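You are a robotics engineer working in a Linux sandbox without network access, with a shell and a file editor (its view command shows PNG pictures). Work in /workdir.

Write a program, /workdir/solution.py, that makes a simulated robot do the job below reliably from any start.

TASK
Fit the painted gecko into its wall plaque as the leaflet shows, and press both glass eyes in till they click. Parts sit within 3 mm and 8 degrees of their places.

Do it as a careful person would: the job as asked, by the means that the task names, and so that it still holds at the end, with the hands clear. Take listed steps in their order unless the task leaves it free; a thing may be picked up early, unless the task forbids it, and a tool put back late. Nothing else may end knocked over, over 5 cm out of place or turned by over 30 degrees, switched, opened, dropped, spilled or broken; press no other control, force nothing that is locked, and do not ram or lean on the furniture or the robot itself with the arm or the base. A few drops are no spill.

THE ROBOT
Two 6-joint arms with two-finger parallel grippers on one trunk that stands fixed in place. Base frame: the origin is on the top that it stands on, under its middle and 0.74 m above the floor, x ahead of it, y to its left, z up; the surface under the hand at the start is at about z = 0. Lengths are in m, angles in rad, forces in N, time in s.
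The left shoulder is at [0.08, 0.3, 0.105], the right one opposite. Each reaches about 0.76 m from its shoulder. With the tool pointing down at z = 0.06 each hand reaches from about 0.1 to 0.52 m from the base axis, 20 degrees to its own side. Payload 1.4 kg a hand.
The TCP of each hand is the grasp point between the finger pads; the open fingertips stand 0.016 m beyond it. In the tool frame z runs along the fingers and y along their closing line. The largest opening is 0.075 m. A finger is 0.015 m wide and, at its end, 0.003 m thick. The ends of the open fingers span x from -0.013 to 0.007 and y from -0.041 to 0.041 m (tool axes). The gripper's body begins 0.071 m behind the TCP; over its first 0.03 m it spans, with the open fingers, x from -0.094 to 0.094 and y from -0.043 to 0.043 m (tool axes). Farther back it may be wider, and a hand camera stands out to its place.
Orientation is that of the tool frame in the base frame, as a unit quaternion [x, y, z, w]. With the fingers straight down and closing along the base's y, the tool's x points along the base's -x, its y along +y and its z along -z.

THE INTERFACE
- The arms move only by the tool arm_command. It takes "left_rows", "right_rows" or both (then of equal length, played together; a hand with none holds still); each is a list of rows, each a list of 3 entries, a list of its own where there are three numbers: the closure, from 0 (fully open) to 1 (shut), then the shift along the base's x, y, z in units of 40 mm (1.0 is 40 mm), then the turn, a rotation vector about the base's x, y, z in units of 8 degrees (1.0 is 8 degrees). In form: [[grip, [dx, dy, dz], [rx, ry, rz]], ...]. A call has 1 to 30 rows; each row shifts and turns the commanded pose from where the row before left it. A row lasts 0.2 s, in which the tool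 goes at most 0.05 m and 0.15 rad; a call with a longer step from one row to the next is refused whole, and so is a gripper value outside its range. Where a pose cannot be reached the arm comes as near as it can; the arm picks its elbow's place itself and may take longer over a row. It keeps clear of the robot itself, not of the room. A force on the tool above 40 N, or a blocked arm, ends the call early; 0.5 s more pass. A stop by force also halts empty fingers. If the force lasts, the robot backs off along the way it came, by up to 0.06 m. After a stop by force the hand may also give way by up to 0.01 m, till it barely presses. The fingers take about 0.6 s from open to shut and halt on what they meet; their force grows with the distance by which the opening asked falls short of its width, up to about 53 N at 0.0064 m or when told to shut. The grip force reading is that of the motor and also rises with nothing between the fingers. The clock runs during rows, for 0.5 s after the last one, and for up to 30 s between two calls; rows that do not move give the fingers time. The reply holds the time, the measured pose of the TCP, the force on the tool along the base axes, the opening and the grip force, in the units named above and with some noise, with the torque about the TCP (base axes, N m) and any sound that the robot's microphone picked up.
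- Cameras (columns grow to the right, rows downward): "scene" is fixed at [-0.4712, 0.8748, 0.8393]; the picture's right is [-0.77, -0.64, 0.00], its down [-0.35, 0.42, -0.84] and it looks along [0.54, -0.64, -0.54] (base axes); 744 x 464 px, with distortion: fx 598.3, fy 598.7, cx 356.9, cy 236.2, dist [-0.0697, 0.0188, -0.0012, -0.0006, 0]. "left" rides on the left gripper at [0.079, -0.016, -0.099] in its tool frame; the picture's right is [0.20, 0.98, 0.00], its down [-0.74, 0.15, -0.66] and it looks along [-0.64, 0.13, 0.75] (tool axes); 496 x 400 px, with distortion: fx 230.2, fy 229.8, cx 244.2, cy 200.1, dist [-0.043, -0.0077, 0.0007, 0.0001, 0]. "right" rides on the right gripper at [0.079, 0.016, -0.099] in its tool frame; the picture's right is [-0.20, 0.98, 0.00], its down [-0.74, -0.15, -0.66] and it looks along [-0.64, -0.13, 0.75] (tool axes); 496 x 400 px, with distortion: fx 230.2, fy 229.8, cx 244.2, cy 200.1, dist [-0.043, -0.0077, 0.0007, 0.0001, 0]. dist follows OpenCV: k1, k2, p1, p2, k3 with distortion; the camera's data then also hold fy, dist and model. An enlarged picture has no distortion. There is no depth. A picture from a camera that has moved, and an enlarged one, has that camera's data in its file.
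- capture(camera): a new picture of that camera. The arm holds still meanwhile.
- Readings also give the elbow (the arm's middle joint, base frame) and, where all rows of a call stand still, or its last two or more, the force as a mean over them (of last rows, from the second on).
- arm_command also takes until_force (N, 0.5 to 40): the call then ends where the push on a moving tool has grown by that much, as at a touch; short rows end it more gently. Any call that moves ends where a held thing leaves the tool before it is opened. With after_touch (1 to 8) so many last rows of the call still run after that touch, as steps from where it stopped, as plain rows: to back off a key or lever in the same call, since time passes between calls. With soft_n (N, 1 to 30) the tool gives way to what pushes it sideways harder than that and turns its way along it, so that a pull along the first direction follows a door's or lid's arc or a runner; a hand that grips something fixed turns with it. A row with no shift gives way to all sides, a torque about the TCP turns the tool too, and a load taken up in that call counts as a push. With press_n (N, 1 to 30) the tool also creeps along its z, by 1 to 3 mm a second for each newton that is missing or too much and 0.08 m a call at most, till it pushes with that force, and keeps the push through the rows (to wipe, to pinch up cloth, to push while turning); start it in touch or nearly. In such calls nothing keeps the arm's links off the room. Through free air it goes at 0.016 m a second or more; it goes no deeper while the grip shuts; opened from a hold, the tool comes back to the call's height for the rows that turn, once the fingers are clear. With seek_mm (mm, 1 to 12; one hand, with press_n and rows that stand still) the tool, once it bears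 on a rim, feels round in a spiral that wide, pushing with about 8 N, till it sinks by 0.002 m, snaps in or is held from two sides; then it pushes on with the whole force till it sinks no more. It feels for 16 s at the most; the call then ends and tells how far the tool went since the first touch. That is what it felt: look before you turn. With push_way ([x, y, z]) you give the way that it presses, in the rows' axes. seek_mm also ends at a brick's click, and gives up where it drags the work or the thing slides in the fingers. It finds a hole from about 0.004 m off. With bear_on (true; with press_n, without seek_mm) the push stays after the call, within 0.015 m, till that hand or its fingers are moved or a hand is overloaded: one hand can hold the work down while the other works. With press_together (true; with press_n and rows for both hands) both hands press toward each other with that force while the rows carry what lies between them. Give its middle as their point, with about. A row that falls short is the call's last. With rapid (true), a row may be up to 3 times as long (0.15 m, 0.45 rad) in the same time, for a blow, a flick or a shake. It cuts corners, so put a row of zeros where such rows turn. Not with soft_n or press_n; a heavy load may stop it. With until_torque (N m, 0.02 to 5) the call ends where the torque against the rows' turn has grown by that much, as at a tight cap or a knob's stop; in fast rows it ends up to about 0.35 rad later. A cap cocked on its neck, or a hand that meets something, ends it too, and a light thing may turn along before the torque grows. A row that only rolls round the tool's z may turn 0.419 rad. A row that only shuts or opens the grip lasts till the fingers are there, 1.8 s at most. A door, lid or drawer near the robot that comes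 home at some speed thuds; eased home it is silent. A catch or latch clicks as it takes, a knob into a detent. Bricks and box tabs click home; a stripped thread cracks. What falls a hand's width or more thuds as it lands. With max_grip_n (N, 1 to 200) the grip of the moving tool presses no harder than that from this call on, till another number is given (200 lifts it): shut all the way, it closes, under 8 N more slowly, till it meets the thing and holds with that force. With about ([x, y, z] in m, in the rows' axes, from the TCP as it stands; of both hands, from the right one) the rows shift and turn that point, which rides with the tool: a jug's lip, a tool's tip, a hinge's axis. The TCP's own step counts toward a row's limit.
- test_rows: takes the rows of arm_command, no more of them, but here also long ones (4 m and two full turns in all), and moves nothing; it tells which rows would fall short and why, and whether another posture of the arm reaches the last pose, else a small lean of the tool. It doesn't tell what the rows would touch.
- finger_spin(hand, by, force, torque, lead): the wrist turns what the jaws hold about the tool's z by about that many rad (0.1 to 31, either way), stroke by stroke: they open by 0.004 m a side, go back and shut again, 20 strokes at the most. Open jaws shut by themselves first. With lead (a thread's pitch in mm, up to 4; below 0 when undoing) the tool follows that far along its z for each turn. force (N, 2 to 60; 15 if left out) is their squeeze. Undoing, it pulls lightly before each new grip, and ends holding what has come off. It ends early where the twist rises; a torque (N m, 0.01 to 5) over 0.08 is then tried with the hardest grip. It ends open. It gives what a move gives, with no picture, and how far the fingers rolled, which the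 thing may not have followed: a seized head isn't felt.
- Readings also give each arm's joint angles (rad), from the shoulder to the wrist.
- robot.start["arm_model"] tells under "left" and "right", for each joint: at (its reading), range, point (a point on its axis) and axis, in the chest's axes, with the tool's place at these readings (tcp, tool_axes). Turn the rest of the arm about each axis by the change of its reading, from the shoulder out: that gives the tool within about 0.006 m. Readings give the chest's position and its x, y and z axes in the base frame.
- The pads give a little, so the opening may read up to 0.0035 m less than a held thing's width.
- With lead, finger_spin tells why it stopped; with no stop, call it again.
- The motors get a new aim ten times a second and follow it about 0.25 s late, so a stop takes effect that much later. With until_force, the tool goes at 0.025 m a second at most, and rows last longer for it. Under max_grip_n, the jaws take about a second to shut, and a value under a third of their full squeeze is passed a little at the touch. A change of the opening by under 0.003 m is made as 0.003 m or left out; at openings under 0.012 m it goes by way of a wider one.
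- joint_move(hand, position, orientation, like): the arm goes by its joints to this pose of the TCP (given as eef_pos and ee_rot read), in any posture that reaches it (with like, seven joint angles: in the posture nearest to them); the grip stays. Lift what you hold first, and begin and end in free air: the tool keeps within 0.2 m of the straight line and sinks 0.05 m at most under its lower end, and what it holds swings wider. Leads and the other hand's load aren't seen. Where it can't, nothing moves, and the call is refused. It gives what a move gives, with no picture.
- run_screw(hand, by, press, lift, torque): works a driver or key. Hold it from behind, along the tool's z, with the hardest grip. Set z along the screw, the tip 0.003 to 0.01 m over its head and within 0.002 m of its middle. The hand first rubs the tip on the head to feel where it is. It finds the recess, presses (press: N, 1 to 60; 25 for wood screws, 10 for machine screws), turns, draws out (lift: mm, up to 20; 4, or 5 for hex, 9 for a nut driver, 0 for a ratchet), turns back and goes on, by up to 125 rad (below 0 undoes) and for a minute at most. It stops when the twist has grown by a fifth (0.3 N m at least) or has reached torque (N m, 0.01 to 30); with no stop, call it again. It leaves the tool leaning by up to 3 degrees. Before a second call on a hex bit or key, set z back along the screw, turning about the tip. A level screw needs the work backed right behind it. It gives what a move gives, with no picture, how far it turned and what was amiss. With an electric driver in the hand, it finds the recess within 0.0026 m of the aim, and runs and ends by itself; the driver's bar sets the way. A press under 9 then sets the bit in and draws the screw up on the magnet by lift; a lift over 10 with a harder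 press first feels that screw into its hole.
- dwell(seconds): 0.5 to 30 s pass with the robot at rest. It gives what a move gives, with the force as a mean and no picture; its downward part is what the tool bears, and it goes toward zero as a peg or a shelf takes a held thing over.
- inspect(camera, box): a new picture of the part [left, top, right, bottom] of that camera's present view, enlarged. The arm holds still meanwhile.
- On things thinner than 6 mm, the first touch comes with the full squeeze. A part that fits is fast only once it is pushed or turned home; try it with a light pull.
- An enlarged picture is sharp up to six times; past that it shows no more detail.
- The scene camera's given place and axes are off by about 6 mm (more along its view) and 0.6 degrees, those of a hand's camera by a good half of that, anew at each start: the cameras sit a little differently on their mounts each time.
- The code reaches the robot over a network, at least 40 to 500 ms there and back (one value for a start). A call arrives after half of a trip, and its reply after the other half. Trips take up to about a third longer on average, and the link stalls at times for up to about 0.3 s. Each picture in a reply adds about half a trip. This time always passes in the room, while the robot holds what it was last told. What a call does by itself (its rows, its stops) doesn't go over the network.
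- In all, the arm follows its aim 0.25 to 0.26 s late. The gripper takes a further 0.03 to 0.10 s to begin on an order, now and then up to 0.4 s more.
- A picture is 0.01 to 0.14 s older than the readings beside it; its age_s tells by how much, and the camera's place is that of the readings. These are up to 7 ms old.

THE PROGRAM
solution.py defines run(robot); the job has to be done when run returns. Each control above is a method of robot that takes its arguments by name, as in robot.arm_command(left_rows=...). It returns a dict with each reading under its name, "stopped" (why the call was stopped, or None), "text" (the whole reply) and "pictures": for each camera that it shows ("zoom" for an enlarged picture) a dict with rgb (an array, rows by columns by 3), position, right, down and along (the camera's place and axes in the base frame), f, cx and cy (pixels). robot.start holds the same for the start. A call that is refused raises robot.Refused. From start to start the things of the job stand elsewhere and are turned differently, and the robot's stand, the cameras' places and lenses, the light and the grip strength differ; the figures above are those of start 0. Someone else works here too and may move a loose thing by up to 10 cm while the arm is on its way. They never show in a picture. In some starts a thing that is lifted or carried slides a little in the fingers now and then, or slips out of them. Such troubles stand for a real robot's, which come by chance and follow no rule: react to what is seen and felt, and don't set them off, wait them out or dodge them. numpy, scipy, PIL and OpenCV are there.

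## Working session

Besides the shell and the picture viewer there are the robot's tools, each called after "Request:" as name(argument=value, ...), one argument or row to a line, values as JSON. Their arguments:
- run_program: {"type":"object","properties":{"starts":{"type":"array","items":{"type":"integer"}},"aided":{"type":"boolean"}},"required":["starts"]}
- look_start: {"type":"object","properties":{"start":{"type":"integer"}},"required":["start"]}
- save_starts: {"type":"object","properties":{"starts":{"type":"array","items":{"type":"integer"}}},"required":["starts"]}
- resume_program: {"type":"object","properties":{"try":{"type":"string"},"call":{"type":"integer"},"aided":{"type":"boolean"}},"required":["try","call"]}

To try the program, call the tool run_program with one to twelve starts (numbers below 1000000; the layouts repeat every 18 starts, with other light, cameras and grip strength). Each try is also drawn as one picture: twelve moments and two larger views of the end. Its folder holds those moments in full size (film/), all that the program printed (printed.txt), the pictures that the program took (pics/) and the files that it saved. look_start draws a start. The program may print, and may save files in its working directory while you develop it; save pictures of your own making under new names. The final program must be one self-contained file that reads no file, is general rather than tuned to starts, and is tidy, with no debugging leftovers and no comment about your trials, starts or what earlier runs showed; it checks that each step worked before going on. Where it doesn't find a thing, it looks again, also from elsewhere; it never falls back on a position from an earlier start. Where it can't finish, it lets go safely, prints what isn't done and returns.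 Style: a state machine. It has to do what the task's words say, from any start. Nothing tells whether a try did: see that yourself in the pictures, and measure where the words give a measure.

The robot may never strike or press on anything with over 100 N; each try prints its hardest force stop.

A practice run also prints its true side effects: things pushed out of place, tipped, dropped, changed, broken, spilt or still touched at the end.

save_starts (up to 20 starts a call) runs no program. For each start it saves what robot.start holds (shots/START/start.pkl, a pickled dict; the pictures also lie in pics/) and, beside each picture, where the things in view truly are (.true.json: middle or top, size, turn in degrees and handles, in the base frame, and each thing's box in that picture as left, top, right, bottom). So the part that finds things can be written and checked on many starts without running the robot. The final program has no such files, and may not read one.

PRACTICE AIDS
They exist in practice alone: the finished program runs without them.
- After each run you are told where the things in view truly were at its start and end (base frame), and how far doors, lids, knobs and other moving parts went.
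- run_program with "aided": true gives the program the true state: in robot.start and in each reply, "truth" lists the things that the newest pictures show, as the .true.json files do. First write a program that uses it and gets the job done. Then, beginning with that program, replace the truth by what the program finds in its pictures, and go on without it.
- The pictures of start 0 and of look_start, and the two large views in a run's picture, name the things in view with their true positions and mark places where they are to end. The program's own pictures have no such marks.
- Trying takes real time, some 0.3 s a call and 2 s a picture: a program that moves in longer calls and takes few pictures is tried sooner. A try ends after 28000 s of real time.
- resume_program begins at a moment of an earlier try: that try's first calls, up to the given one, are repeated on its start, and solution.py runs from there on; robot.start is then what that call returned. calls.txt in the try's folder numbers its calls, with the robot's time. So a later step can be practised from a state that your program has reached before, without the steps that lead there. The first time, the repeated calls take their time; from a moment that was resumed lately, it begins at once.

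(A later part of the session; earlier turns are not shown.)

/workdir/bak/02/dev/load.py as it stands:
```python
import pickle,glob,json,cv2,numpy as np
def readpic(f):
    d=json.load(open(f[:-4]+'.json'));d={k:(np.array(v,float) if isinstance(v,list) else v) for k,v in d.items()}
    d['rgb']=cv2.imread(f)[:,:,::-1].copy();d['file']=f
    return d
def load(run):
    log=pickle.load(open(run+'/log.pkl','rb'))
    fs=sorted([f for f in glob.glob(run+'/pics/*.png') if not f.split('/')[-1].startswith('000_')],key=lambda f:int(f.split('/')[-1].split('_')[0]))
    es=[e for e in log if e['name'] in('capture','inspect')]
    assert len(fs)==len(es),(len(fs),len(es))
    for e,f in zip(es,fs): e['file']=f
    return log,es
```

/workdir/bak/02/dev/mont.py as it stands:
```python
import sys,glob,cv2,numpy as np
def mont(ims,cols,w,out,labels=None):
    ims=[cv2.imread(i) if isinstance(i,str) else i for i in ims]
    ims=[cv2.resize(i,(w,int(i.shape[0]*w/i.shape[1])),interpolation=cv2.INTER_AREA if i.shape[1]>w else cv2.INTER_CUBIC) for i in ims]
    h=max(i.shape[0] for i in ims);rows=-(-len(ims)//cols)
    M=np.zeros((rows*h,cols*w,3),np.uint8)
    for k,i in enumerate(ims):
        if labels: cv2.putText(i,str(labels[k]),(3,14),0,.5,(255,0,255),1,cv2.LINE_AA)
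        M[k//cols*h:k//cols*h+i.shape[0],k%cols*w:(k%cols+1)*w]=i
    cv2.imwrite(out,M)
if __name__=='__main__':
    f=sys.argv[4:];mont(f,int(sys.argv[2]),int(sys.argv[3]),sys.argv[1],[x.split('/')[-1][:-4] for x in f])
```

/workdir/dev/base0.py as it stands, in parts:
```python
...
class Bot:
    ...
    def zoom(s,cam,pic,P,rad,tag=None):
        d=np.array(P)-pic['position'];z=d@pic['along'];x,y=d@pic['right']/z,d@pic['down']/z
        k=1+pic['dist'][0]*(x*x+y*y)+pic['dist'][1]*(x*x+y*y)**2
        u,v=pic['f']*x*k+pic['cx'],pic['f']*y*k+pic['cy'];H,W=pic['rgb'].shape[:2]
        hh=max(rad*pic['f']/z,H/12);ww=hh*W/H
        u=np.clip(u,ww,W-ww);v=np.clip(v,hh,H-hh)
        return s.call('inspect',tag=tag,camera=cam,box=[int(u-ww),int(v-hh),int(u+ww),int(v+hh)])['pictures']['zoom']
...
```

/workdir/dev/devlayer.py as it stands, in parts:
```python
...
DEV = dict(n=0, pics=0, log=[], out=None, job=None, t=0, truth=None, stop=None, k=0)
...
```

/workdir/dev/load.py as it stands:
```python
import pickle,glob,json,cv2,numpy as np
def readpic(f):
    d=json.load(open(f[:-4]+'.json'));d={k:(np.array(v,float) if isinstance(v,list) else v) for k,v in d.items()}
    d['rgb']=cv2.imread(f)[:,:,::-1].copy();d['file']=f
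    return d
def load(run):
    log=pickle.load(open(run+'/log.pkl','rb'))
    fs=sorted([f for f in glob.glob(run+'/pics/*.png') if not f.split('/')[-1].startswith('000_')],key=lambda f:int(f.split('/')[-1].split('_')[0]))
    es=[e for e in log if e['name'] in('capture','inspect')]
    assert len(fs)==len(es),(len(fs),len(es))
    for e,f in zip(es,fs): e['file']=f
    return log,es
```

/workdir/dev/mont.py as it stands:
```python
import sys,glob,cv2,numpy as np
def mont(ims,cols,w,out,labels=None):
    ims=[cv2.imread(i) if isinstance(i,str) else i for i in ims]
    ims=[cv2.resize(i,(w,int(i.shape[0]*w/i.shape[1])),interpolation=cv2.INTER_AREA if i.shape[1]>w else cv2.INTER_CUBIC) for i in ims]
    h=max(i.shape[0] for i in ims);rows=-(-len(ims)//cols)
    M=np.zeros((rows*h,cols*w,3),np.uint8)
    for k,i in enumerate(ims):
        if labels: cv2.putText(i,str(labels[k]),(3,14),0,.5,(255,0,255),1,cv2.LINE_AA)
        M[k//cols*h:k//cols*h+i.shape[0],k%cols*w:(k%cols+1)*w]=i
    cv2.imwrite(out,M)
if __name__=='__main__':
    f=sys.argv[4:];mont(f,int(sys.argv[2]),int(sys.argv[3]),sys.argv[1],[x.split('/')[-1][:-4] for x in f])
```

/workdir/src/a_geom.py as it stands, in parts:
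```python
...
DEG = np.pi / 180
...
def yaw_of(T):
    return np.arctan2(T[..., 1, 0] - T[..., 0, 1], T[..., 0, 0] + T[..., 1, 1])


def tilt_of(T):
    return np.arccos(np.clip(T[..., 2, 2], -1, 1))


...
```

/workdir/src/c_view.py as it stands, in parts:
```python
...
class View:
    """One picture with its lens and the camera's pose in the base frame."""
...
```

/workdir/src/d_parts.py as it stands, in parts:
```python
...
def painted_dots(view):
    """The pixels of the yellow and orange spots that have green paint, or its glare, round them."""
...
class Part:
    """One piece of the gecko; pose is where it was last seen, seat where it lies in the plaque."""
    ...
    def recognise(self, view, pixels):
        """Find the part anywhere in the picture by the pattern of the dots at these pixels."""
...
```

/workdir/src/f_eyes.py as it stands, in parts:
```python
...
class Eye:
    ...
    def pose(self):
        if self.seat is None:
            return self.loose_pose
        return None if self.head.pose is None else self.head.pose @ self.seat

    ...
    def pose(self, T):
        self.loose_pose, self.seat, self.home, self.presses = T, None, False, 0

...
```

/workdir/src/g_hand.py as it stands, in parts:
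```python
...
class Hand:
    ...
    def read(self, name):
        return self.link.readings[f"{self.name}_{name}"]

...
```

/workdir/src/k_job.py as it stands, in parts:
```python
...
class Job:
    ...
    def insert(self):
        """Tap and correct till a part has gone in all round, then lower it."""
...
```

```bash
cd /workdir && cat src/c_view.py src/d_parts.py
```

```text
# --------------------------------------------------------------------------------------
# Pictures, and fitting known edges to them
# --------------------------------------------------------------------------------------

def blur(image, sigma):
    return cv2.GaussianBlur(image, (0, 0), sigma)


class View:
    """One picture with its lens and the camera's pose in the base frame."""

    def __init__(self, picture):
        self.rgb = picture["rgb"].astype(np.float32)
        self.size = np.array(self.rgb.shape[1::-1])
        self.focal = np.array([picture["f"], picture.get("fy", picture["f"])])
        self.centre = np.array([picture["cx"], picture["cy"]])
        self.dist = np.array(picture.get("dist", np.zeros(5)), float)
        u, _, v = np.linalg.svd(np.c_[picture["right"], picture["down"], picture["along"]])
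        self.pose = pose(u @ v, picture["position"])
        self.hidden = np.zeros(self.rgb.shape[:2], np.uint8)  # where the robot or the leaflet is
        self.others = np.zeros_like(self.hidden)  # where the things are that are not looked for
        red, green, blue = np.moveaxis(blur(self.rgb, 0.6), 2, 0)
        self.red = red
        self.leaf, self.warm = green - red, red - blue
        self.green = (green - np.maximum(red, blue)) / (red + green + blue + 40)
        self.amber = (red - blue) / (red + blue + 30)
        self.glow = (red - blue) / (red + blue + 180)  # amber, and bright as well

    def pixels(self, points):
        """Where points in the camera's frame show."""
        depth = np.maximum(points[..., 2], 1e-3)
        x, y = points[..., 0] / depth, points[..., 1] / depth
        if self.dist.any():
            k1, k2, p1, p2, k3 = self.dist
            r = np.minimum(x * x + y * y, 3.0)
            x, y = (x * k + 2 * p1 * x * y + p2 * (r + 2 * x * x),
                    y * k + 2 * p2 * x * y + p1 * (r + 2 * y * y))
        return np.clip(np.stack([x, y], -1) * self.focal + self.centre, -9000, 9000)

    def shows(self, points):
        """Where points in the base frame show."""
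        return self.pixels(apply(inv(self.pose), points))

    @staticmethod
    def faces(M):
        """Whether a pose in the camera's frame is before the lens."""
        return M[2, 3] > 0.3 * norm(M[:3, 3])

    def rays(self, pixels):
        """Unit directions in the camera's frame through pixels."""
        pixels = np.asarray(pixels, float)
        ideal = (pixels.reshape(-1, 1, 2) - self.centre) / self.focal
        ideal = cv2.undistortPoints(ideal, np.eye(3), self.dist)[:, 0]
        return unit(at_height(ideal, 1.0)).reshape(pixels.shape[:-1] + (3,))

    def on_level(self, pixels, z):
        """The points at a height in the base frame that pixels show."""
        rays = self.rays(pixels) @ self.pose[:3, :3].T
        run = (z - self.pose[2, 3]) / np.minimum(rays[..., 2], -1e-3)
        return self.pose[:3, 3] + rays * run[..., None]

    @staticmethod
    def sample(image, pixels):
        flat = pixels.reshape(-1, 2)
        values = ndimage.map_coordinates(image, flat.T[::-1], order=1, mode="nearest")
        return values.reshape(pixels.shape[:-1])

    def open_at(self, pixels, hidden=None, border=2):
        """Which pixels lie in the picture with nothing known in front of them."""
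        hidden = self.hidden if hidden is None else hidden
        inside = ((pixels >= border) & (pixels <= self.size - 1 - border)).all(-1)
        index = np.clip(np.rint(pixels).astype(int), 0, self.size - 1)
        return inside & (hidden[index[..., 1], index[..., 0]] == 0)

    def fill_hull(self, mask, points):
        points = points[points[:, 2] > 0.01]
        if len(points) < 3:
            return
        hull = cv2.convexHull(self.pixels(points).astype(np.float32))
        cv2.fillConvexPoly(mask, np.rint(hull).astype(np.int32), 1)

    def fill_prism(self, mask, M, outline, bottom, top):
        """Draw an upright prism that has the pose M in the camera's frame."""
        if M[2, 3] < 0.5 * norm(M[:3, 3]):
            return
        low, high = (np.rint(self.pixels(apply(M, at_height(outline, z)))).astype(np.int32)
                     for z in (bottom, top))
        cv2.fillPoly(mask, [high], 1)
        for wall in np.stack([low, np.roll(low, -1, 0), np.roll(high, -1, 0), high], 1):
            cv2.fillConvexPoly(mask, wall, 1)


class Edges:
    """Points on a thing's edges: across each, along its normal, a channel rises."""

    def __init__(self, points, tangents, normals, channel, contrast, sigma, hidden=None):
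        self.points, self.tangents, self.normals = points, tangents, normals
        self.channel, self.contrast, self.sigma, self.hidden = channel, contrast, sigma, hidden

    def measure(self, view, M, reach):
        """Look across each open point; give the points, their directions, the finds and hits."""
        seen = apply(M, self.points)
        here = view.pixels(seen)
        along = unit(view.pixels(apply(M, self.points + 1e-4 * self.tangents)) - here)
        across = np.c_[along[:, 1], -along[:, 0]]
        step = view.pixels(apply(M, self.points + 1e-4 * self.normals)) - here
        across *= np.sign((across * step).sum(1))[:, None]
        keep = (seen[:, 2] > 0.02) & view.open_at(here, self.hidden)
        keep &= view.open_at(here + 2 * across, self.hidden)
        keep &= view.open_at(here - 2 * across, self.hidden)
        if not keep.any():
            return self.points[keep], across[keep], here[keep], np.zeros(0, bool)
        here, across = here[keep], across[keep]
        span = np.clip(reach * view.focal[0] / seen[keep, 2], 1.5, 40)
        offsets = np.arange(-np.ceil(span.max()) - 3, np.ceil(span.max()) + 3.1, 0.5)
        line = here[:, None] + offsets[:, None] * across[:, None]
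        profile = view.sample(self.channel, line)
        rise = ndimage.gaussian_filter1d(profile, 1.6, axis=1, order=1, mode="nearest") * 6
        nearness = np.where(abs(offsets) <= span[:, None], 1 - 0.5 * (offsets / span[:, None]) ** 2, 0)
        peaks = (rise >= np.roll(rise, 1, 1)) & (rise > np.roll(rise, -1, 1))
        merit = rise * nearness * peaks * view.open_at(line, self.hidden)
        best = np.clip(merit.argmax(1), 1, len(offsets) - 2)
        rows = np.arange(len(best))
        before, peak, after = (rise[rows, best + k] for k in (-1, 0, 1))
        fraction = np.clip(0.5 * (after - before) / (2 * peak - before - after + 1e-9), -1, 1)
        found = here + (offsets[best] + 0.5 * fraction)[:, None] * across
        return self.points[keep], across, found, (merit[rows, best] > 0) & (peak > self.contrast)


class Fit:
    """A thing's pose in the camera's frame, its weight, and how well each kind of edge agrees."""

    def __init__(self, M, information, counts, shares):
        self.M, self.information, self.counts, self.shares = M, information, counts, shares
        self.count = int(sum(counts))
        self.share = np.dot(counts, shares) / max(self.count, 1)


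def fit_edges(view, edges_at, M, reaches, prior, spread):
    """Refine the pose M on the edges that edges_at(M) lists, held loosely to a prior pose."""
    stiffness = np.diag(1 / np.asarray(spread, float) ** 2) if np.ndim(spread) == 1 else spread
    for reach in reaches:
        groups = edges_at(M)
        measured = [group.measure(view, M, reach) for group in groups]
        points, across, found, hits = (np.concatenate(column) for column in zip(*measured))
        kinds = np.concatenate([np.full(len(m[0]), i) for i, m in enumerate(measured)])
        sigma = np.array([group.sigma for group in groups])[kinds]
        if hits.sum() < 6:
            return Fit(M, np.zeros((6, 6)), [0] * len(groups), [0] * len(groups))
        for softness in (1.0, 0.6, 0.4, 0.4):
            seen = apply(M, points)
            scale = view.focal[0] / seen[:, 2]
            error = ((view.pixels(seen) - found) * across).sum(1)
            slope = np.c_[across, -(across * seen[:, :2]).sum(1) / seen[:, 2]] * scale[:, None]
            slope = slope @ M[:3, :3]
            jacobian = np.c_[slope, np.cross(points, slope)]
            cutoff = np.maximum(1.6 * softness * reach * scale, 3 * sigma)
            weight = hits * np.maximum(1 - (error / cutoff) ** 2, 0) ** 2 / sigma ** 2
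            information = (jacobian.T * weight) @ jacobian
            pull = (jacobian.T * weight) @ error + stiffness @ untwist(inv(prior) @ M)
            M = M @ twist(-np.linalg.solve(information + stiffness, pull))
    agrees = hits & (abs(error) < np.maximum(0.0005 * scale, 0.8))
    counts = [(kinds == i).sum() for i in range(len(groups))]
    shares = [agrees[kinds == i].sum() / max(count, 1) for i, count in enumerate(counts)]
    return Fit(M, information, counts, shares)


def score_poses(view, image, poses, probes, weights):
    """For many poses in the camera's frame, the weighted sum of an image at a thing's probes."""
    padded = np.pad(np.where(view.hidden > 0, 0, image), 1).astype(np.float32)
    scores = []
    for chunk in np.array_split(poses.astype(np.float32), 1 + len(poses) * len(probes) // 500000):
        seen = probes.astype(np.float32) @ chunk[:, :3, :3].transpose(0, 2, 1) + chunk[:, None, :3, 3]
        index = np.clip(view.pixels(seen) + 1.5, 0, view.size + 1).astype(np.int32)
        scores.append(padded[index[..., 1], index[..., 0]] @ weights)
    return np.concatenate(scores)


def slid_poses(M, reach, step, turns=(0.0,), axes=None):
    """The pose M shifted over a grid and turned, within its own level or that of given axes."""
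    axes = M[:3, :3] if axes is None else axes
    run = np.arange(-round(reach / step), round(reach / step) + 1) * step
    shifts = at_height(np.stack(np.meshgrid(run, run), -1).reshape(-1, 2), 0) @ axes.T
    poses = np.array([pose(rot(axes[:, 2] * turn) @ M[:3, :3], M[:3, 3]) for turn in turns])
    poses = np.repeat(poses[:, None], len(shifts), 1)
    poses[:, :, :3, 3] += shifts
    return poses.reshape(-1, 4, 4)


# --------------------------------------------------------------------------------------
# The gecko's parts: recognised by their painted dots, measured by dots and outline
# --------------------------------------------------------------------------------------

GREEN = 0.02  # from here on View.green is the gecko's paint


def upright_edges(points, normals, z, *measuring):
    normals = at_height(normals, 0)
    return Edges(at_height(points, z), np.cross(UP, normals), normals, *measuring)


def triangles(points, neighbours, reach):
    """Counter-clockwise triples of points near each other that do not lie on a line."""
    distances = norm(points[:, None] - points)
    found = set()
    for i, row in enumerate(distances):
        near = [j for j in np.argsort(row)[1:neighbours + 1] if row[j] < reach]
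        found.update(tuple(sorted((i, j, k))) for j, k in itertools.combinations(near, 2))
    triples = np.array(sorted(found), int).reshape(-1, 3)
    areas = np.linalg.det(points[triples[:, 1:]] - points[triples[:, :1]])
    triples[areas < 0] = triples[areas < 0, ::-1]
    return triples[abs(areas) > 3e-5]


def painted_dots(view):
    """The pixels of the yellow and orange spots that have green paint, or its glare, round them."""
    paint = (view.green > GREEN) & (view.hidden == 0)
    if paint.sum() < 30:
        return np.zeros((0, 2))
    spots = view.on_level(np.argwhere(paint)[::7, ::-1], 0.02) - view.pose[:3, 3]
    scale = view.focal[0] / np.percentile(spots @ view.pose[:3, 2], 10)
    size = int(np.clip(0.005 * scale, 3, 30)) * 2 + 1
    disc = cv2.getStructuringElement(cv2.MORPH_ELLIPSE, (size, size))
    paint = (view.green > 0.3 * GREEN) & (cv2.dilate(paint.astype(np.uint8), disc, iterations=2) > 0)
    pixels = []
    for image in (view.warm - view.leaf, -2000 * np.clip(view.green, -GREEN, 0.6 * GREEN)):
        bright = cv2.morphologyEx(image, cv2.MORPH_TOPHAT, disc)
        local = cv2.dilate(bright, np.ones((size // 2 | 1,) * 2, np.uint8))
        labels, _ = ndimage.label((bright > np.maximum(14, 0.5 * local)) & (view.hidden == 0))
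        for label, box in enumerate(ndimage.find_objects(labels), 1):
            box = tuple(slice(max(span.start - 3, 0), span.stop + 3) for span in box)
            spot = labels[box] == label
            if spot.sum() < max(3, (0.001 * scale) ** 2) or not paint[box].any():
                continue
            ring = ndimage.binary_dilation(spot, iterations=3) & ~ndimage.binary_dilation(spot)
            if paint[box][ring].mean() > 0.6 and paint[box][spot].mean() < 0.7:
                pixel = np.add(ndimage.center_of_mass(bright[box] * spot), (box[0].start, box[1].start))[::-1]
                if all(norm(pixel - other) > 0.002 * scale for other in pixels):
                    pixels.append(pixel)
    return np.array(pixels).reshape(-1, 2)


class Part:
    """One piece of the gecko; pose is where it was last seen, seat where it lies in the plaque."""

    resting = pose(position=HALF * UP)

    def __init__(self, name):
        place, self.outline, dots = map(millimetres, SHAPES[name])
        self.name, self.pose, self.seat = name, None, None
        self.place = pose(position=(*place[0], BOARD))
        self.dots, self.radii = dots[:, :2], dots[:, 2]
        self.rim, self.outward = along_outline(self.outline, 0.0015)
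        self.radius = norm(self.outline).max()
        self.sole = at_height(self.outline, 0)
        self.corners = np.r_[at_height(self.outline, HALF), at_height(self.outline, -HALF)]
        self.cloud = np.vstack([at_height(filled(self.outline, 0.0015), z) for z in (HALF, -HALF)]
                               + [at_height(self.rim, z) for z in np.linspace(-HALF, HALF, 11)])
        self.rings = (self.dots[:, None] + self.radii[:, None, None] * circle(12)).reshape(-1, 2)
        self.inward = np.tile(-circle(12), (len(dots), 1))
        triples = triangles(self.dots, 7, 0.06)
        self.triples = np.vstack([np.roll(triples, k, 1) for k in range(3)])

    def alike(self):
        return self.pose[None]

    def on_edge(self):
        return tilt_of(self.pose) > 60 * DEG

    def hide(self, view, mask, M):
        view.fill_prism(mask, M, self.outline, -HALF, HALF)

    def skyline(self, view, M, paint):
        """Which points of the top's outline have nothing green behind them."""
        beyond = self.rim + self.outward * max(0.0012, 2.5 * M[2, 3] / view.focal[0])
        away = ((inv(M)[:2, 3] - self.rim) * self.outward).sum(1) < 0
        return away & view.open_at(view.pixels(apply(M, at_height(beyond, HALF))), paint)

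    def own_skyline(self, view, M):
        paint = view.others.copy()
        self.hide(view, paint, M)
        return self.skyline(view, M, paint)

    def edges(self, view, M):
        sky = self.own_skyline(view, M)
        return [upright_edges(self.rings, self.inward, HALF, view.red, 14, 0.3),
                upright_edges(self.rim[sky], -self.outward[sky], HALF - 0.0004, view.leaf, 12, 0.7)]

    def landmarks(self, view, plaque, paint):
        """A sample of the fitted part's dots and outline in the plaque's frame, clear of glare.

        A part has some play in the recess, so none may outweigh the others.
        """
        M, groups = plaque @ self.seat, []
        sky = self.skyline(view, M, paint)
        for points, normals, side, z, *measuring in (
                (self.rings, self.inward, -1, HALF, view.red, 14, 1.2),
                (self.rim[sky], -self.outward[sky], 1, HALF - 0.0004, view.leaf, 12, 2.0)):
            beside = view.pixels(apply(M, at_height(points + side * 0.0012 * normals, HALF)))
            keep = np.flatnonzero(view.sample(view.green, beside) > GREEN)
            keep = np.random.default_rng(0).permutation(keep)[:60]
            groups.append(upright_edges(apply(self.seat, at_height(points[keep], 0))[:, :2],
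                                        normals[keep] @ self.seat[:2, :2].T, BOARD + z, *measuring))
        return groups

    def best_of(self, view, poses):
        """Of many similar poses, the one whose paint and dots match the picture best."""
        inside = (self.rim - 0.0015 * self.outward)[::2]
        inside = inside[(norm(inside[:, None] - self.dots) > self.radii + 0.001).all(1)]
        outside = (self.rim + 0.002 * self.outward)[self.own_skyline(view, poses[len(poses) // 2])][::2]
        weights = np.r_[np.ones(len(inside)), -np.ones(len(outside)), np.full(len(self.dots), -6)]
        image = blur(np.clip(view.green / GREEN - 0.8, -1, 1), 0.0004 * view.focal[0] / poses[0, 2, 3])
        probes = at_height(np.r_[inside, outside, self.dots], HALF)
        return poses[score_poses(view, image, poses, probes, weights).argmax()]

    def refine(self, view, M, spread=(0.01,) * 3 + (0.3,) * 3):
        """The fit from a close guess, or None unless dots and outline, or many dots, agree."""
        fit = fit_edges(view, lambda M: self.edges(view, M), M, (0.002, 0.0015, 0.001, 0.0007), M, spread)
        dots, outline = fit.shares
        both = fit.counts[0] >= 20 and fit.counts[1] >= 10 and dots > 0.7 and outline > 0.55
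        return fit if both or fit.counts[0] >= 44 and dots > 0.92 else None

    def follow(self, view, M, reach=0.006):
        """The fit from a guess that may be off by some millimetres and degrees."""
        if not view.faces(M) or unit(inv(M)[:3, 3])[2] < 0.25:
            return None
        poses = slid_poses(M, reach, 0.001, np.arange(-9, 10, 3) * DEG)
        return self.refine(view, self.best_of(view, poses)) or self.recognise(view, painted_dots(view))

    def follow_held(self, view, M):
        return self.follow(view, M, 0.004)

    def matches(self, view, spots):
        """Likely pairings of the dots with spots on a level, from triangles that fit rigidly."""
        seen = triangles(spots, 4, 0.05)
        if not len(seen):
            return
        own = np.linalg.inv(self.dots[self.triples[:, 1:]] - self.dots[self.triples[:, :1]])
        maps = own[:, None] @ (spots[seen[:, 1:]] - spots[seen[:, :1]])
        rays = unit(at_height(spots[seen[:, 0]], 0.02) - view.pose[:3, 3])[:, :2]
        metric = maps @ (np.eye(2) - rays[:, :, None] * rays[:, None]) @ maps.swapaxes(-1, -2)
        least, most = np.moveaxis(np.sqrt(abs(np.linalg.eigvalsh(metric))), -1, 0)
        i, j = np.nonzero((abs(most - 1) < 0.2) & (least > 0.25))
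        if not len(i):
            return
        offsets = self.dots - self.dots[self.triples[i, :1]]
        misses, nearest = KDTree(spots).query(offsets @ maps[i, j] + spots[seen[j, :1]])
        merit = np.maximum(1 - (misses / (0.0015 + 0.04 * norm(offsets))) ** 2, 0)
        tried = set()
        for k in np.argsort(0.5 * abs(most[i, j] - 1) - merit.sum(1))[:40]:
            paired = np.flatnonzero(merit[k] > 0)
            key = (*paired, *nearest[k, paired])
            if len(paired) >= max(3, min(len(self.dots) // 2 + 1, 7)) and key not in tried:
                tried.add(key)
                yield paired, nearest[k, paired]

    def recognise(self, view, pixels):
        """Find the part anywhere in the picture by the pattern of the dots at these pixels."""
        if len(pixels) < 3:
            return None
        rays = view.rays(pixels)
        ideal = rays[:, :2] / rays[:, 2:]
        paint = np.clip(view.green / GREEN - 0.8, -1, 1)
        inside = at_height(self.rim - 0.002 * self.outward, HALF)
        guesses = []
        for own, seen in itertools.islice(self.matches(view, view.on_level(pixels, 0.02)[:, :2]), 12):
            lens = (at_height(self.dots[own], 0), ideal[seen], np.eye(3), None)
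            if len(own) == 3:
                _, turns, shifts = cv2.solveP3P(*lens, flags=cv2.SOLVEPNP_AP3P)
            else:
                _, turns, shifts, _ = cv2.solvePnPGeneric(*lens, flags=cv2.SOLVEPNP_IPPE)
            for turn, shift in zip(turns, shifts):
                M = twist(np.r_[shift.ravel(), turn.ravel()]) @ pose(position=-HALF * UP)
                if np.isfinite(M).all() and -0.04 < (view.pose @ M)[2, 3] < 0.12:
                    covered = score_poses(view, paint, M[None], inside, np.ones(len(inside)))[0]
                    guesses.append((len(own) / len(self.dots) + covered / len(inside), M))
        guesses.sort(key=lambda guess: -guess[0])
        fits = [self.refine(view, M) for merit, M in guesses[:4] if merit > 0.8]
        return max(filter(None, fits), key=lambda fit: sum(fit.shares), default=None)
```

```bash
cd /workdir && cat src/e_table.py; cat dev/devlayer.py; cat dev/build.py; cat dev/x_cap.py
```

```text
# --------------------------------------------------------------------------------------
# The flat things: plaque, boards and leaflet, found by their patterns as seen from above
# --------------------------------------------------------------------------------------

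CORNER = np.array([0.0, -0.8])  # of the stretch of table that is searched and mapped
EXTENT = np.array([0.8, 1.6])
CELL = 0.003
PLAQUE_OUTLINE = rectangle(0.31, 0.188)
BOARD_OUTLINE = rectangle(0.21, 0.26)
LEAFLET_WIDTH, LEAFLET_DEPTH, LEAFLET_HEIGHT, LEAFLET_LEAN = 0.42, 0.2, 0.27, 0.5


def from_above(view, image, z):
    """An image laid onto a level of the table, rows along y, and where the view reaches."""
    x, y = np.meshgrid(*(CORNER[k] + np.arange(0, EXTENT[k], CELL) for k in (0, 1)))
    seen = apply(inv(view.pose), np.stack([x, y, np.full_like(x, z)], -1))
    pixels = view.pixels(seen)
    steep = view.pose[2, 3] - z > 0.33 * norm(seen)
    reached = view.open_at(pixels) & steep & (seen[..., 2] > 0.4 * norm(seen))
    return view.sample(image, pixels).astype(np.float32), reached


def green_patches(view):
    """For each patch of paint that no known part explains, the points that it covers."""
    known, _ = from_above(view, view.others.astype(np.float32), 0.018)
    paint, reached = from_above(view, (view.green > GREEN).astype(np.float32), 0.018)
    paint = (blur(paint * reached, 1) > 0.5) & ~ndimage.binary_dilation(known > 0.5, iterations=3)
    labels, count = ndimage.label(paint)
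    patches = [CORNER + np.argwhere(labels == label)[:, ::-1] * CELL for label in range(1, count + 1)]
    return [at_height(patch, 0.018) for patch in patches if len(patch) > 30]


def find_pattern(image, layers, yaws, z):
    """The level pose at which polygons with given values match a map best, and the score."""
    half = int(max(norm(polygon).max() for polygon, _ in layers) / CELL) + 1
    padded, best = np.pad(image.astype(np.float32), half), (-np.inf, None)
    for yaw in yaws:
        pattern = np.zeros((2 * half + 1,) * 2, np.float32)
        for polygon, value in layers:
            corners = polygon @ rot_z(yaw)[:2, :2].T / CELL + half
            cv2.fillPoly(pattern, [np.rint(corners * 8).astype(np.int32)], value, shift=3)
        _, score, _, cell = cv2.minMaxLoc(cv2.matchTemplate(padded, pattern, cv2.TM_CCORR))
        score /= abs(pattern).sum()
        if score > best[0]:
            best = score, flat_pose(*(CORNER + np.array(cell) * CELL), z, yaw)
    return best


def leaflet_mask(view, foot, lowest):
    """Where the leaflet's face shows in a picture, from a height up."""
    sheet = grid(np.linspace(-1, 1, 12) * (LEAFLET_WIDTH / 2 + 0.01), np.linspace(lowest, LEAFLET_HEIGHT, 8))
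    mask = np.zeros_like(view.hidden)
    view.fill_hull(mask, apply(inv(view.pose) @ foot, np.c_[sheet[:, 1] * LEAFLET_LEAN, sheet]))
    return mask


def paleness(views, z, leaflet=None):
    """A map that is 1 on paper and boards, -1 on wood and 0 where no view reaches."""
    total = weight = 0
    for view in views:
        red, blue = view.rgb[..., 0], view.rgb[..., 2]
        pale, reached = from_above(view, np.clip((blue / (red + 20) - 0.66) / 0.06, -1, 1), z)
        if leaflet is not None:
            reached &= from_above(view, leaflet_mask(view, leaflet, 0), z)[0] == 0
        trust = reached / view.camera.accuracy
        total, weight = total + pale * trust, weight + trust
    return total / np.maximum(weight, 1)


def find_leaflet(views):
    """The middle of the leaflet's front foot, with x pointing behind it, or None."""
    layers = [(rectangle(0.04, LEAFLET_WIDTH + 0.06) + (0.002, 0), -1),
              (rectangle(0.022, LEAFLET_WIDTH) + (0.011, 0), 1.4)]
    pale = paleness(views, 0)
    pale[:, :int(0.3 / CELL)] = 0
    score, foot = find_pattern(pale, layers, np.arange(-30, 31) * DEG, 0)
    return foot if score > 0.3 else None


def find_boards(views, leaflet):
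    pale, boards = paleness(views, BOARD, leaflet), []
    pale[:int(0.22 / CELL)] = pale[-int(0.22 / CELL):] = 0
    layers = [(BOARD_OUTLINE * 1.12, -1), (BOARD_OUTLINE, 1), (BOARD_OUTLINE * 0.88, 0.15)]
    for _ in range(2):
        score, board = find_pattern(pale, layers, np.arange(-90, 90, 2) * DEG, 0)
        if score > 0.3:
            boards.append(board)
            corners = (apply(board, at_height(BOARD_OUTLINE, 0))[:, :2] - CORNER) / CELL
            cv2.fillPoly(pale, [corners.astype(np.int32)], -1)
    return boards


class Plaque:
    """Measured by the rim of its recess and by the parts that lie in it."""

    def __init__(self, parts):
        self.pose, self.parts = None, parts
        self.rim, self.outward = along_outline(RECESS, 0.0015)

    def seated(self):
        return [part for part in self.parts if part.seat is not None]

    def darkness(self, view):
        return np.where(view.green > GREEN, 0.5, 1.0).astype(np.float32) * view.red

    def edges(self, view, M):
        hidden = view.hidden | view.others
        for part in self.seated():
            part.hide(view, hidden, M @ part.seat)
        near = ((inv(M)[:2, 3] - self.rim) * self.outward).sum(1) > 0
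        groups = [upright_edges(self.rim[side], self.outward[side], HALF, view.red, 20, sigma, hidden)
                  for side, sigma in ((near, 0.3), (~near, 0.7))]
        return groups + [group for part in self.seated() for group in part.landmarks(view, M, hidden)]

    def track(self, view, M):
        """The fit from a guess that a picture from nearly the same place has given, or None."""
        spread = (0.0007, 0.0007, 0.0005, 0.003, 0.003, 0.003)
        fit = fit_edges(view, lambda M: self.edges(view, M), M, (0.002, 0.0015, 0.001, 0.0008), M, spread)
        return fit if fit.count > 20 and fit.share > 0.8 else None

    def follow(self, view, M, reach=0.005, spread=(0.005, 0.005, 0.002, 0.004, 0.004, 0.03)):
        """The fit from a guess that may be off by as much as reach, or None."""
        dark = self.darkness(view)
        shown = view.pixels(apply(M, at_height(self.rim, HALF)))
        shown = shown[view.open_at(shown)]
        if len(shown) < 30:
            return None
        image = np.clip((blur(dark, 1.5) - view.sample(blur(dark, 12), shown).mean()) / 40, -1, 1)
        band = 0.002 + reach / 12
        probes = np.r_[(self.rim + band * self.outward)[::3], (self.rim - band * self.outward)[::3]]
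        weights = np.repeat([1.0, -1.0], len(probes) // 2)
        poses = slid_poses(M, reach, reach / 8, np.linspace(-4, 4, 7) * reach)
        best = poses[score_poses(view, image, poses, at_height(probes, HALF), weights).argmax()]
        reaches = np.geomspace(0.001 + reach / 4, 0.0008, 6)
        fits = [fit_edges(view, lambda M: self.edges(view, M), start, reaches, M, spread) for start in (best, M)]
        return max((fit for fit in fits if fit.count > 60 and fit.share > 0.6),
                   key=lambda fit: fit.share, default=None)

    def recognise(self, view):
        """Find the plaque anywhere in the picture."""
        dark, reached = from_above(view, self.darkness(view), 2 * HALF)
        around = blur(dark * reached, 10) / (blur(reached.astype(np.float32), 10) + 1e-6)
        image = np.clip((dark / (around + 1) - 1) / 0.2, -1, 1) * reached
        layers = [(PLAQUE_OUTLINE * 0.92, 0.3), (RECESS, -1)]
        _, guess = find_pattern(image, layers, np.arange(0, 360, 4) * DEG, HALF)
        return self.follow(view, inv(view.pose) @ guess, 0.02, (0.03,) * 3 + (0.06,) * 3)


# ---- dev layer
import pickle, time, io, os, base64, traceback, zlib
np.set_printoptions(precision=4, suppress=True, linewidth=200)
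MM = np.array([1e3] * 3 + [1 / DEG] * 3)
RESUME = None
DEV = dict(n=0, pics=0, log=[], out=None, job=None, t=0, truth=None, stop=None, k=0)
LONG={'body':'gecko body','head':'gecko head','thick tail':'thick tail piece','curled tail':'curled tail piece'}
def _s(a):
    if isinstance(a, (list, tuple)) and len(a) and isinstance(a[0], (float, np.floating)): a = np.array(a)
    if isinstance(a, np.ndarray) and a.dtype.kind == 'f':
        return '[' + ' '.join(('%.4f' if abs(a).max() < .7 and len(a.ravel()) == 3 else '%.2f') % v for v in a.ravel()) + ']'
    if isinstance(a, (list, tuple)): return '[' + ' '.join(_s(v) for v in a) + ']'
    return '%.4f' % a if isinstance(a, (float, np.floating)) else str(a)
def note(*a, loud=False):
    line = '%d t%.0f ' % (DEV['n'], DEV['t']) + ' '.join(_s(v) for v in a)
    if loud: print(line)
    if DEV['out']: DEV['out'].write(line + '\n'); DEV['out'].flush()
def describe(m):
    return '%s %s c%.1f lean%.0f w%.0f gap%.0f gc%.1f' % (m.hand.name, 'final' if m.final else 'stop(%.2f,%.2f)' % tuple(m.goal[:2, 3]) if m.goal is not None else 'none', m.cost, np.arcsin(m.pick[2, 0]) / DEG if m.pick is not None else 0, m.grip.width * 1e3, m.gap * 1e3, m.grip.cost)
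def show(view, thing, fit, text=''):
    if not DEV['out']: return
    if not hasattr(view, 'im'):
        view.im = view.rgb[:, :, ::-1].astype(np.uint8).copy(); view.lines = 0; DEV['k'] += 1; view.file = 'dbg/%03d_c%d' % (DEV['k'], DEV['n'])
        pickle.dump(dict(pose=view.pose, pic=view.number, hidden=np.packbits(view.hidden), others=np.packbits(view.others)), open(view.file + '.pkl', 'wb'))
        cv2.drawContours(view.im, cv2.findContours(view.hidden, cv2.RETR_LIST, cv2.CHAIN_APPROX_SIMPLE)[0], -1, (0, 0, 255), 1)
    name = getattr(thing, 'name', 'plaque' if thing else '')
    M = fit.M if fit else None if thing is None or thing.pose is None else inv(view.pose) @ thing.pose
    line = lambda p, c: cv2.polylines(view.im, [np.rint(p * 8).astype(np.int32)], True, c if fit else (0, 255, 255), 1, cv2.LINE_AA, 3)
    if M is not None:
        if isinstance(thing, Eye):
            for P in (GLASS, PEG, PUPIL): line(cv2.convexHull(view.pixels(apply(M, P)).astype(np.float32)), (255, 0, 0))
        elif isinstance(thing, Part): line(view.pixels(apply(M, at_height(thing.outline, HALF))), (255, 0, 255))
        else: line(view.pixels(apply(M, at_height(RECESS, HALF))), (255, 255, 0))
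    label = '%s %s %s' % (name, _s(np.array(fit.shares, float)[:2]) if fit else 'NONE', text); view.lines += 1
    cv2.putText(view.im, label, (3, 16 + 16 * view.lines), 0, .5, (255, 0, 0), 1, cv2.LINE_AA)
    cv2.imwrite(view.file + '.jpg', view.im)
    W = view.pose @ M if M is not None else None
    note('  saw' if fit else '  MISS', view.file[4:7], label, *([W[:3, 3], 'yaw %.1f tilt %.1f' % (yaw_of(W) / DEG, tilt_of(W) / DEG), fit.counts[:3]] if fit else []))
_init = View.__init__
def _view_init(self, picture):
    _init(self, picture); self.number = DEV['pics']
View.__init__ = _view_init
class Recorder:
    def __init__(s, robot): s.robot, s.start, s.Refused = robot, robot.start, robot.Refused
    def __getattr__(s, name):
        def call(**kw):
            r = getattr(s.robot, name)(**kw); DEV['n'] += 1; DEV['t'] = r.get('time_s', DEV['t'])
            if name in ('capture', 'inspect'): DEV['pics'] += 1
            if 'truth' in r: DEV['truth'] = r['truth']
            DEV['log'].append(dict(n=DEV['n'], name=name, kw=kw, reply={k: v for k, v in r.items() if k != 'pictures'}))
            heard = [l for l in r['text'].split('\n') if 'heard' in l.lower()]
            if heard: note('HEARD', heard, loud=True)
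            return r
        return call
class Pick(pickle.Pickler):
    def persistent_id(s, o):
        if isinstance(o, type) and globals().get(o.__name__) is o and o.__module__ == Job.__module__: return o.__name__
        if isinstance(o, Recorder): return 'robot'
        if isinstance(o, np.ndarray) and o.size > 60000: return 'none'
class Unpick(pickle.Unpickler):
    def persistent_load(s, k): return DEV.get('robot') if k == 'robot' else None if k == 'none' else globals()[k]
def checkpoint(job):
    note('==', job.state.name, getattr(job.thing, 'name', ''))
    if not DEV['out']: return
    b = io.BytesIO(); Pick(b).dump((job, DEV['n'])); open('state/%04d_%s.pkl' % (DEV['n'], job.state.name), 'wb').write(zlib.compress(b.getvalue()))
    if DEV['stop'] and DEV['stop'](job): raise StopIteration
def dev_run(robot):
    os.makedirs('dbg', exist_ok=True); os.makedirs('state', exist_ok=True); DEV['out'] = open('log.txt', 'w'); t0 = time.time()
    rec = DEV['robot'] = Recorder(robot)
    try:
        if RESUME:
            states = [Unpick(io.BytesIO(zlib.decompress(base64.b64decode(r)))).load() for r in RESUME]
            job, DEV['n'] = min(states, key=lambda s: sum(norm(np.subtract(s[0].world.hands[0].link.readings[k], robot.start[k])) for k in ('left_eef_pos', 'right_eef_pos')))
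        else: job = Job(rec)
        DEV["job"] = migrate(job)
        globals().get('experiment', Job.run)(job)
    except StopIteration: pass
    except Exception:
        note(traceback.format_exc(), loud=True)
    pickle.dump(DEV['log'], open('log.pkl', 'wb'))
    w = DEV['job'].world
    note('end: calls', DEV['n'], 'pics', DEV['pics'], 'real %.0f' % (time.time() - t0), 'cpu %.0f' % time.process_time(), 'MB', __import__('resource').getrusage(0).ru_maxrss >> 10, 'attempts', [DEV['job'].attempts[t] for t in w.things()], loud=True)
    note('errors', *[h.errors[k:k+6] * (MM if k else 1 / DEG) for h in w.hands for k in (0, 6, 12)], 'leaflet', None if w.leaflet is None else w.leaflet[:3, 3], 'boards', [b[:3, 3] for b in w.boards])
def report(w):
    T = DEV['robot'].start.get('truth')
    note('furniture', None if w.leaflet is None else w.leaflet[:3, 3], [np.r_[b[:2, 3] * 1e3, yaw_of(b) / DEG] for b in w.boards], 'plaque', w.plaque.pose[:3, 3], yaw_of(w.plaque.pose) / DEG)
    for t in w.things(): note('  known', t.name, None if t.pose is None else t.pose[:3, 3], None if t.pose is None else round(tilt_of(t.pose) / DEG))
def _eye_state(self, d):
    if 'pose' in d: d['loose_pose'] = d.pop('pose')
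    self.__dict__.update(d)
Eye.__setstate__ = _eye_state
def migrate(job):
    for e in job.world.eyes: e.head = job.world.head; e.__dict__.setdefault('presses', 0)
    job.world.__dict__.setdefault('bearing', None)
    return job
"""build.py [final | dev [extra.py] [state.pkl ...]]"""
import sys,glob,base64,re
src=''.join(open(f).read() for f in sorted(glob.glob('/workdir/src/*.py')))
if sys.argv[1]=='final':
    src=''.join(l for l in src.splitlines(True) if not l.rstrip().endswith('# DEV'))
else:
    src+=open('/workdir/dev/devlayer.py').read()
    for a in sys.argv[2:]:
        if a.endswith('.py'): src+='\n'+open(a).read()
    states=[base64.b64encode(open(a,'rb').read()).decode() for a in sys.argv[2:] if a.endswith('.pkl')]
    if states: src+='\nRESUME=%r\n'%states
compile(src,'solution.py','exec');open('/workdir/solution.py','w').write(src);print(len(src.splitlines()),'lines',len(src),'bytes')
DEV['stop']=lambda job: DEV['n']>1500
```

```bash
cd /workdir && cat dev/lib.py | head -60; cat runs/034_start4021/pics/236_zoom.json; echo; cat > dev/t_lost.py <<'E'
import sys,json,glob,numpy as np,cv2
sys.path.insert(0,'/workdir')
src=''.join(open(f).read() for f in sorted(glob.glob('/workdir/src/*.py')))
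src=''.join(l for l in src.splitlines(True) if not l.rstrip().endswith('# DEV'))
exec(src)
np.set_printoptions(precision=3,suppress=True,linewidth=200)
def load(f):
    d=json.load(open(f[:-4]+'.json'));d['rgb']=cv2.imread(f)[:,:,::-1]
    return View(d)
if __name__=='__main__':
    P='runs/034_start4021/pics/'
    part=Part('thick tail')
    print(part.dots*1e3)
    for f in sorted(glob.glob(P+'*zoom.png')):
        n=int(f.split('/')[-1][:3])
        if n<213: continue
        v=load(f);d=painted_dots(v);fit=part.recognise(v,d)
        W=v.pose@fit.M if fit else None
        print(n,len(d),fit and (W[:3,3],round(tilt_of(W)/DEG),round(yaw_of(W)/DEG),fit.counts,np.array(fit.shares)))
E
python3 dev/t_lost.py
```

```text
import glob,sys,pickle,json,time
sys.path.insert(0,'/workdir/dev')
from load import readpic,load
from mont import mont
for _f in sorted(glob.glob('/workdir/src/*.py')): exec(compile(open(_f).read(),_f,'exec'))
exec(open('/workdir/dev/devlayer.py').read())
np.set_printoptions(precision=3,suppress=True,linewidth=170)
def truth(s): return json.load(open(f'/workdir/shots/{s%18}/pics/000_scene.true.json'))['things']
def tpose(t): return pose(rot_z(t['yaw']*DEG),t['centre'])
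MM=np.array([1e3]*3+[1/DEG]*3)
def pics(run):
    n=lambda f:int(f.split('/')[-1].split('_')[0]);fs=sorted(glob.glob(run+'/pics/*.png'),key=n)
    return [f for f in fs if n(f)>n(fs[0])]
def dview(run,k):
    d=pickle.load(open(glob.glob(f'{run}/dbg/{k:03d}_*.pkl')[0],'rb'));v=View(readpic(pics(run)[d['pic']-1]));v.pose=d['pose']
    v.hidden,v.others=(np.unpackbits(d[k])[:v.hidden.size].reshape(v.hidden.shape) for k in('hidden','others'));return v
def state(f):
    job,n=Unpick(io.BytesIO(zlib.decompress(open(f,'rb').read()))).load();return migrate(job)
def u8(a,lo,hi): return cv2.cvtColor(np.clip((a-lo)/(hi-lo)*255,0,255).astype(np.uint8),cv2.COLOR_GRAY2BGR)
{"position": [0.137, -0.0879, 0.2234], "right": [0.4153, 0.909, 0.0347], "down": [0.676, -0.3338, 0.6569], "along": [0.6088, -0.2494, -0.7531], "f": 674.4, "cx": 180.3, "cy": 376.8, "age_s": 0.127}
[[-22.54  15.36]
 [-12.31  13.58]
 [  9.95   7.49]
 [ -5.59   6.57]
 [-18.23   6.05]
 [ 16.07  -1.82]
 [ 25.71  -1.8 ]
 [ 31.22 -10.33]]
213 21 None
219 8 (array([ 0.198, -0.175,  0.014]), 14, 132, [np.int64(96), np.int64(68)], array([1., 1.]))
221 8 (array([ 0.198, -0.177,  0.014]), 15, 132, [np.int64(96), np.int64(67)], array([1., 1.]))
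226 11 None
236 8 None
240 9 None
248 8 None
252 9 None
257 10 None
261 8 None
273 9 None
274 37 None
286 6 None
287 8 None
299 25 None
311 9 None
327 5 None
328 26 None
335 31 None
341 32 None
354 9 None
355 36 None
380 6 None
381 8 None
385 3 None
389 10 None
407 26 None
411 7 None
432 3 None
468 7 None
469 28 None
482 31 None
486 10 None
490 9 None
491 8 None
492 31 None
```

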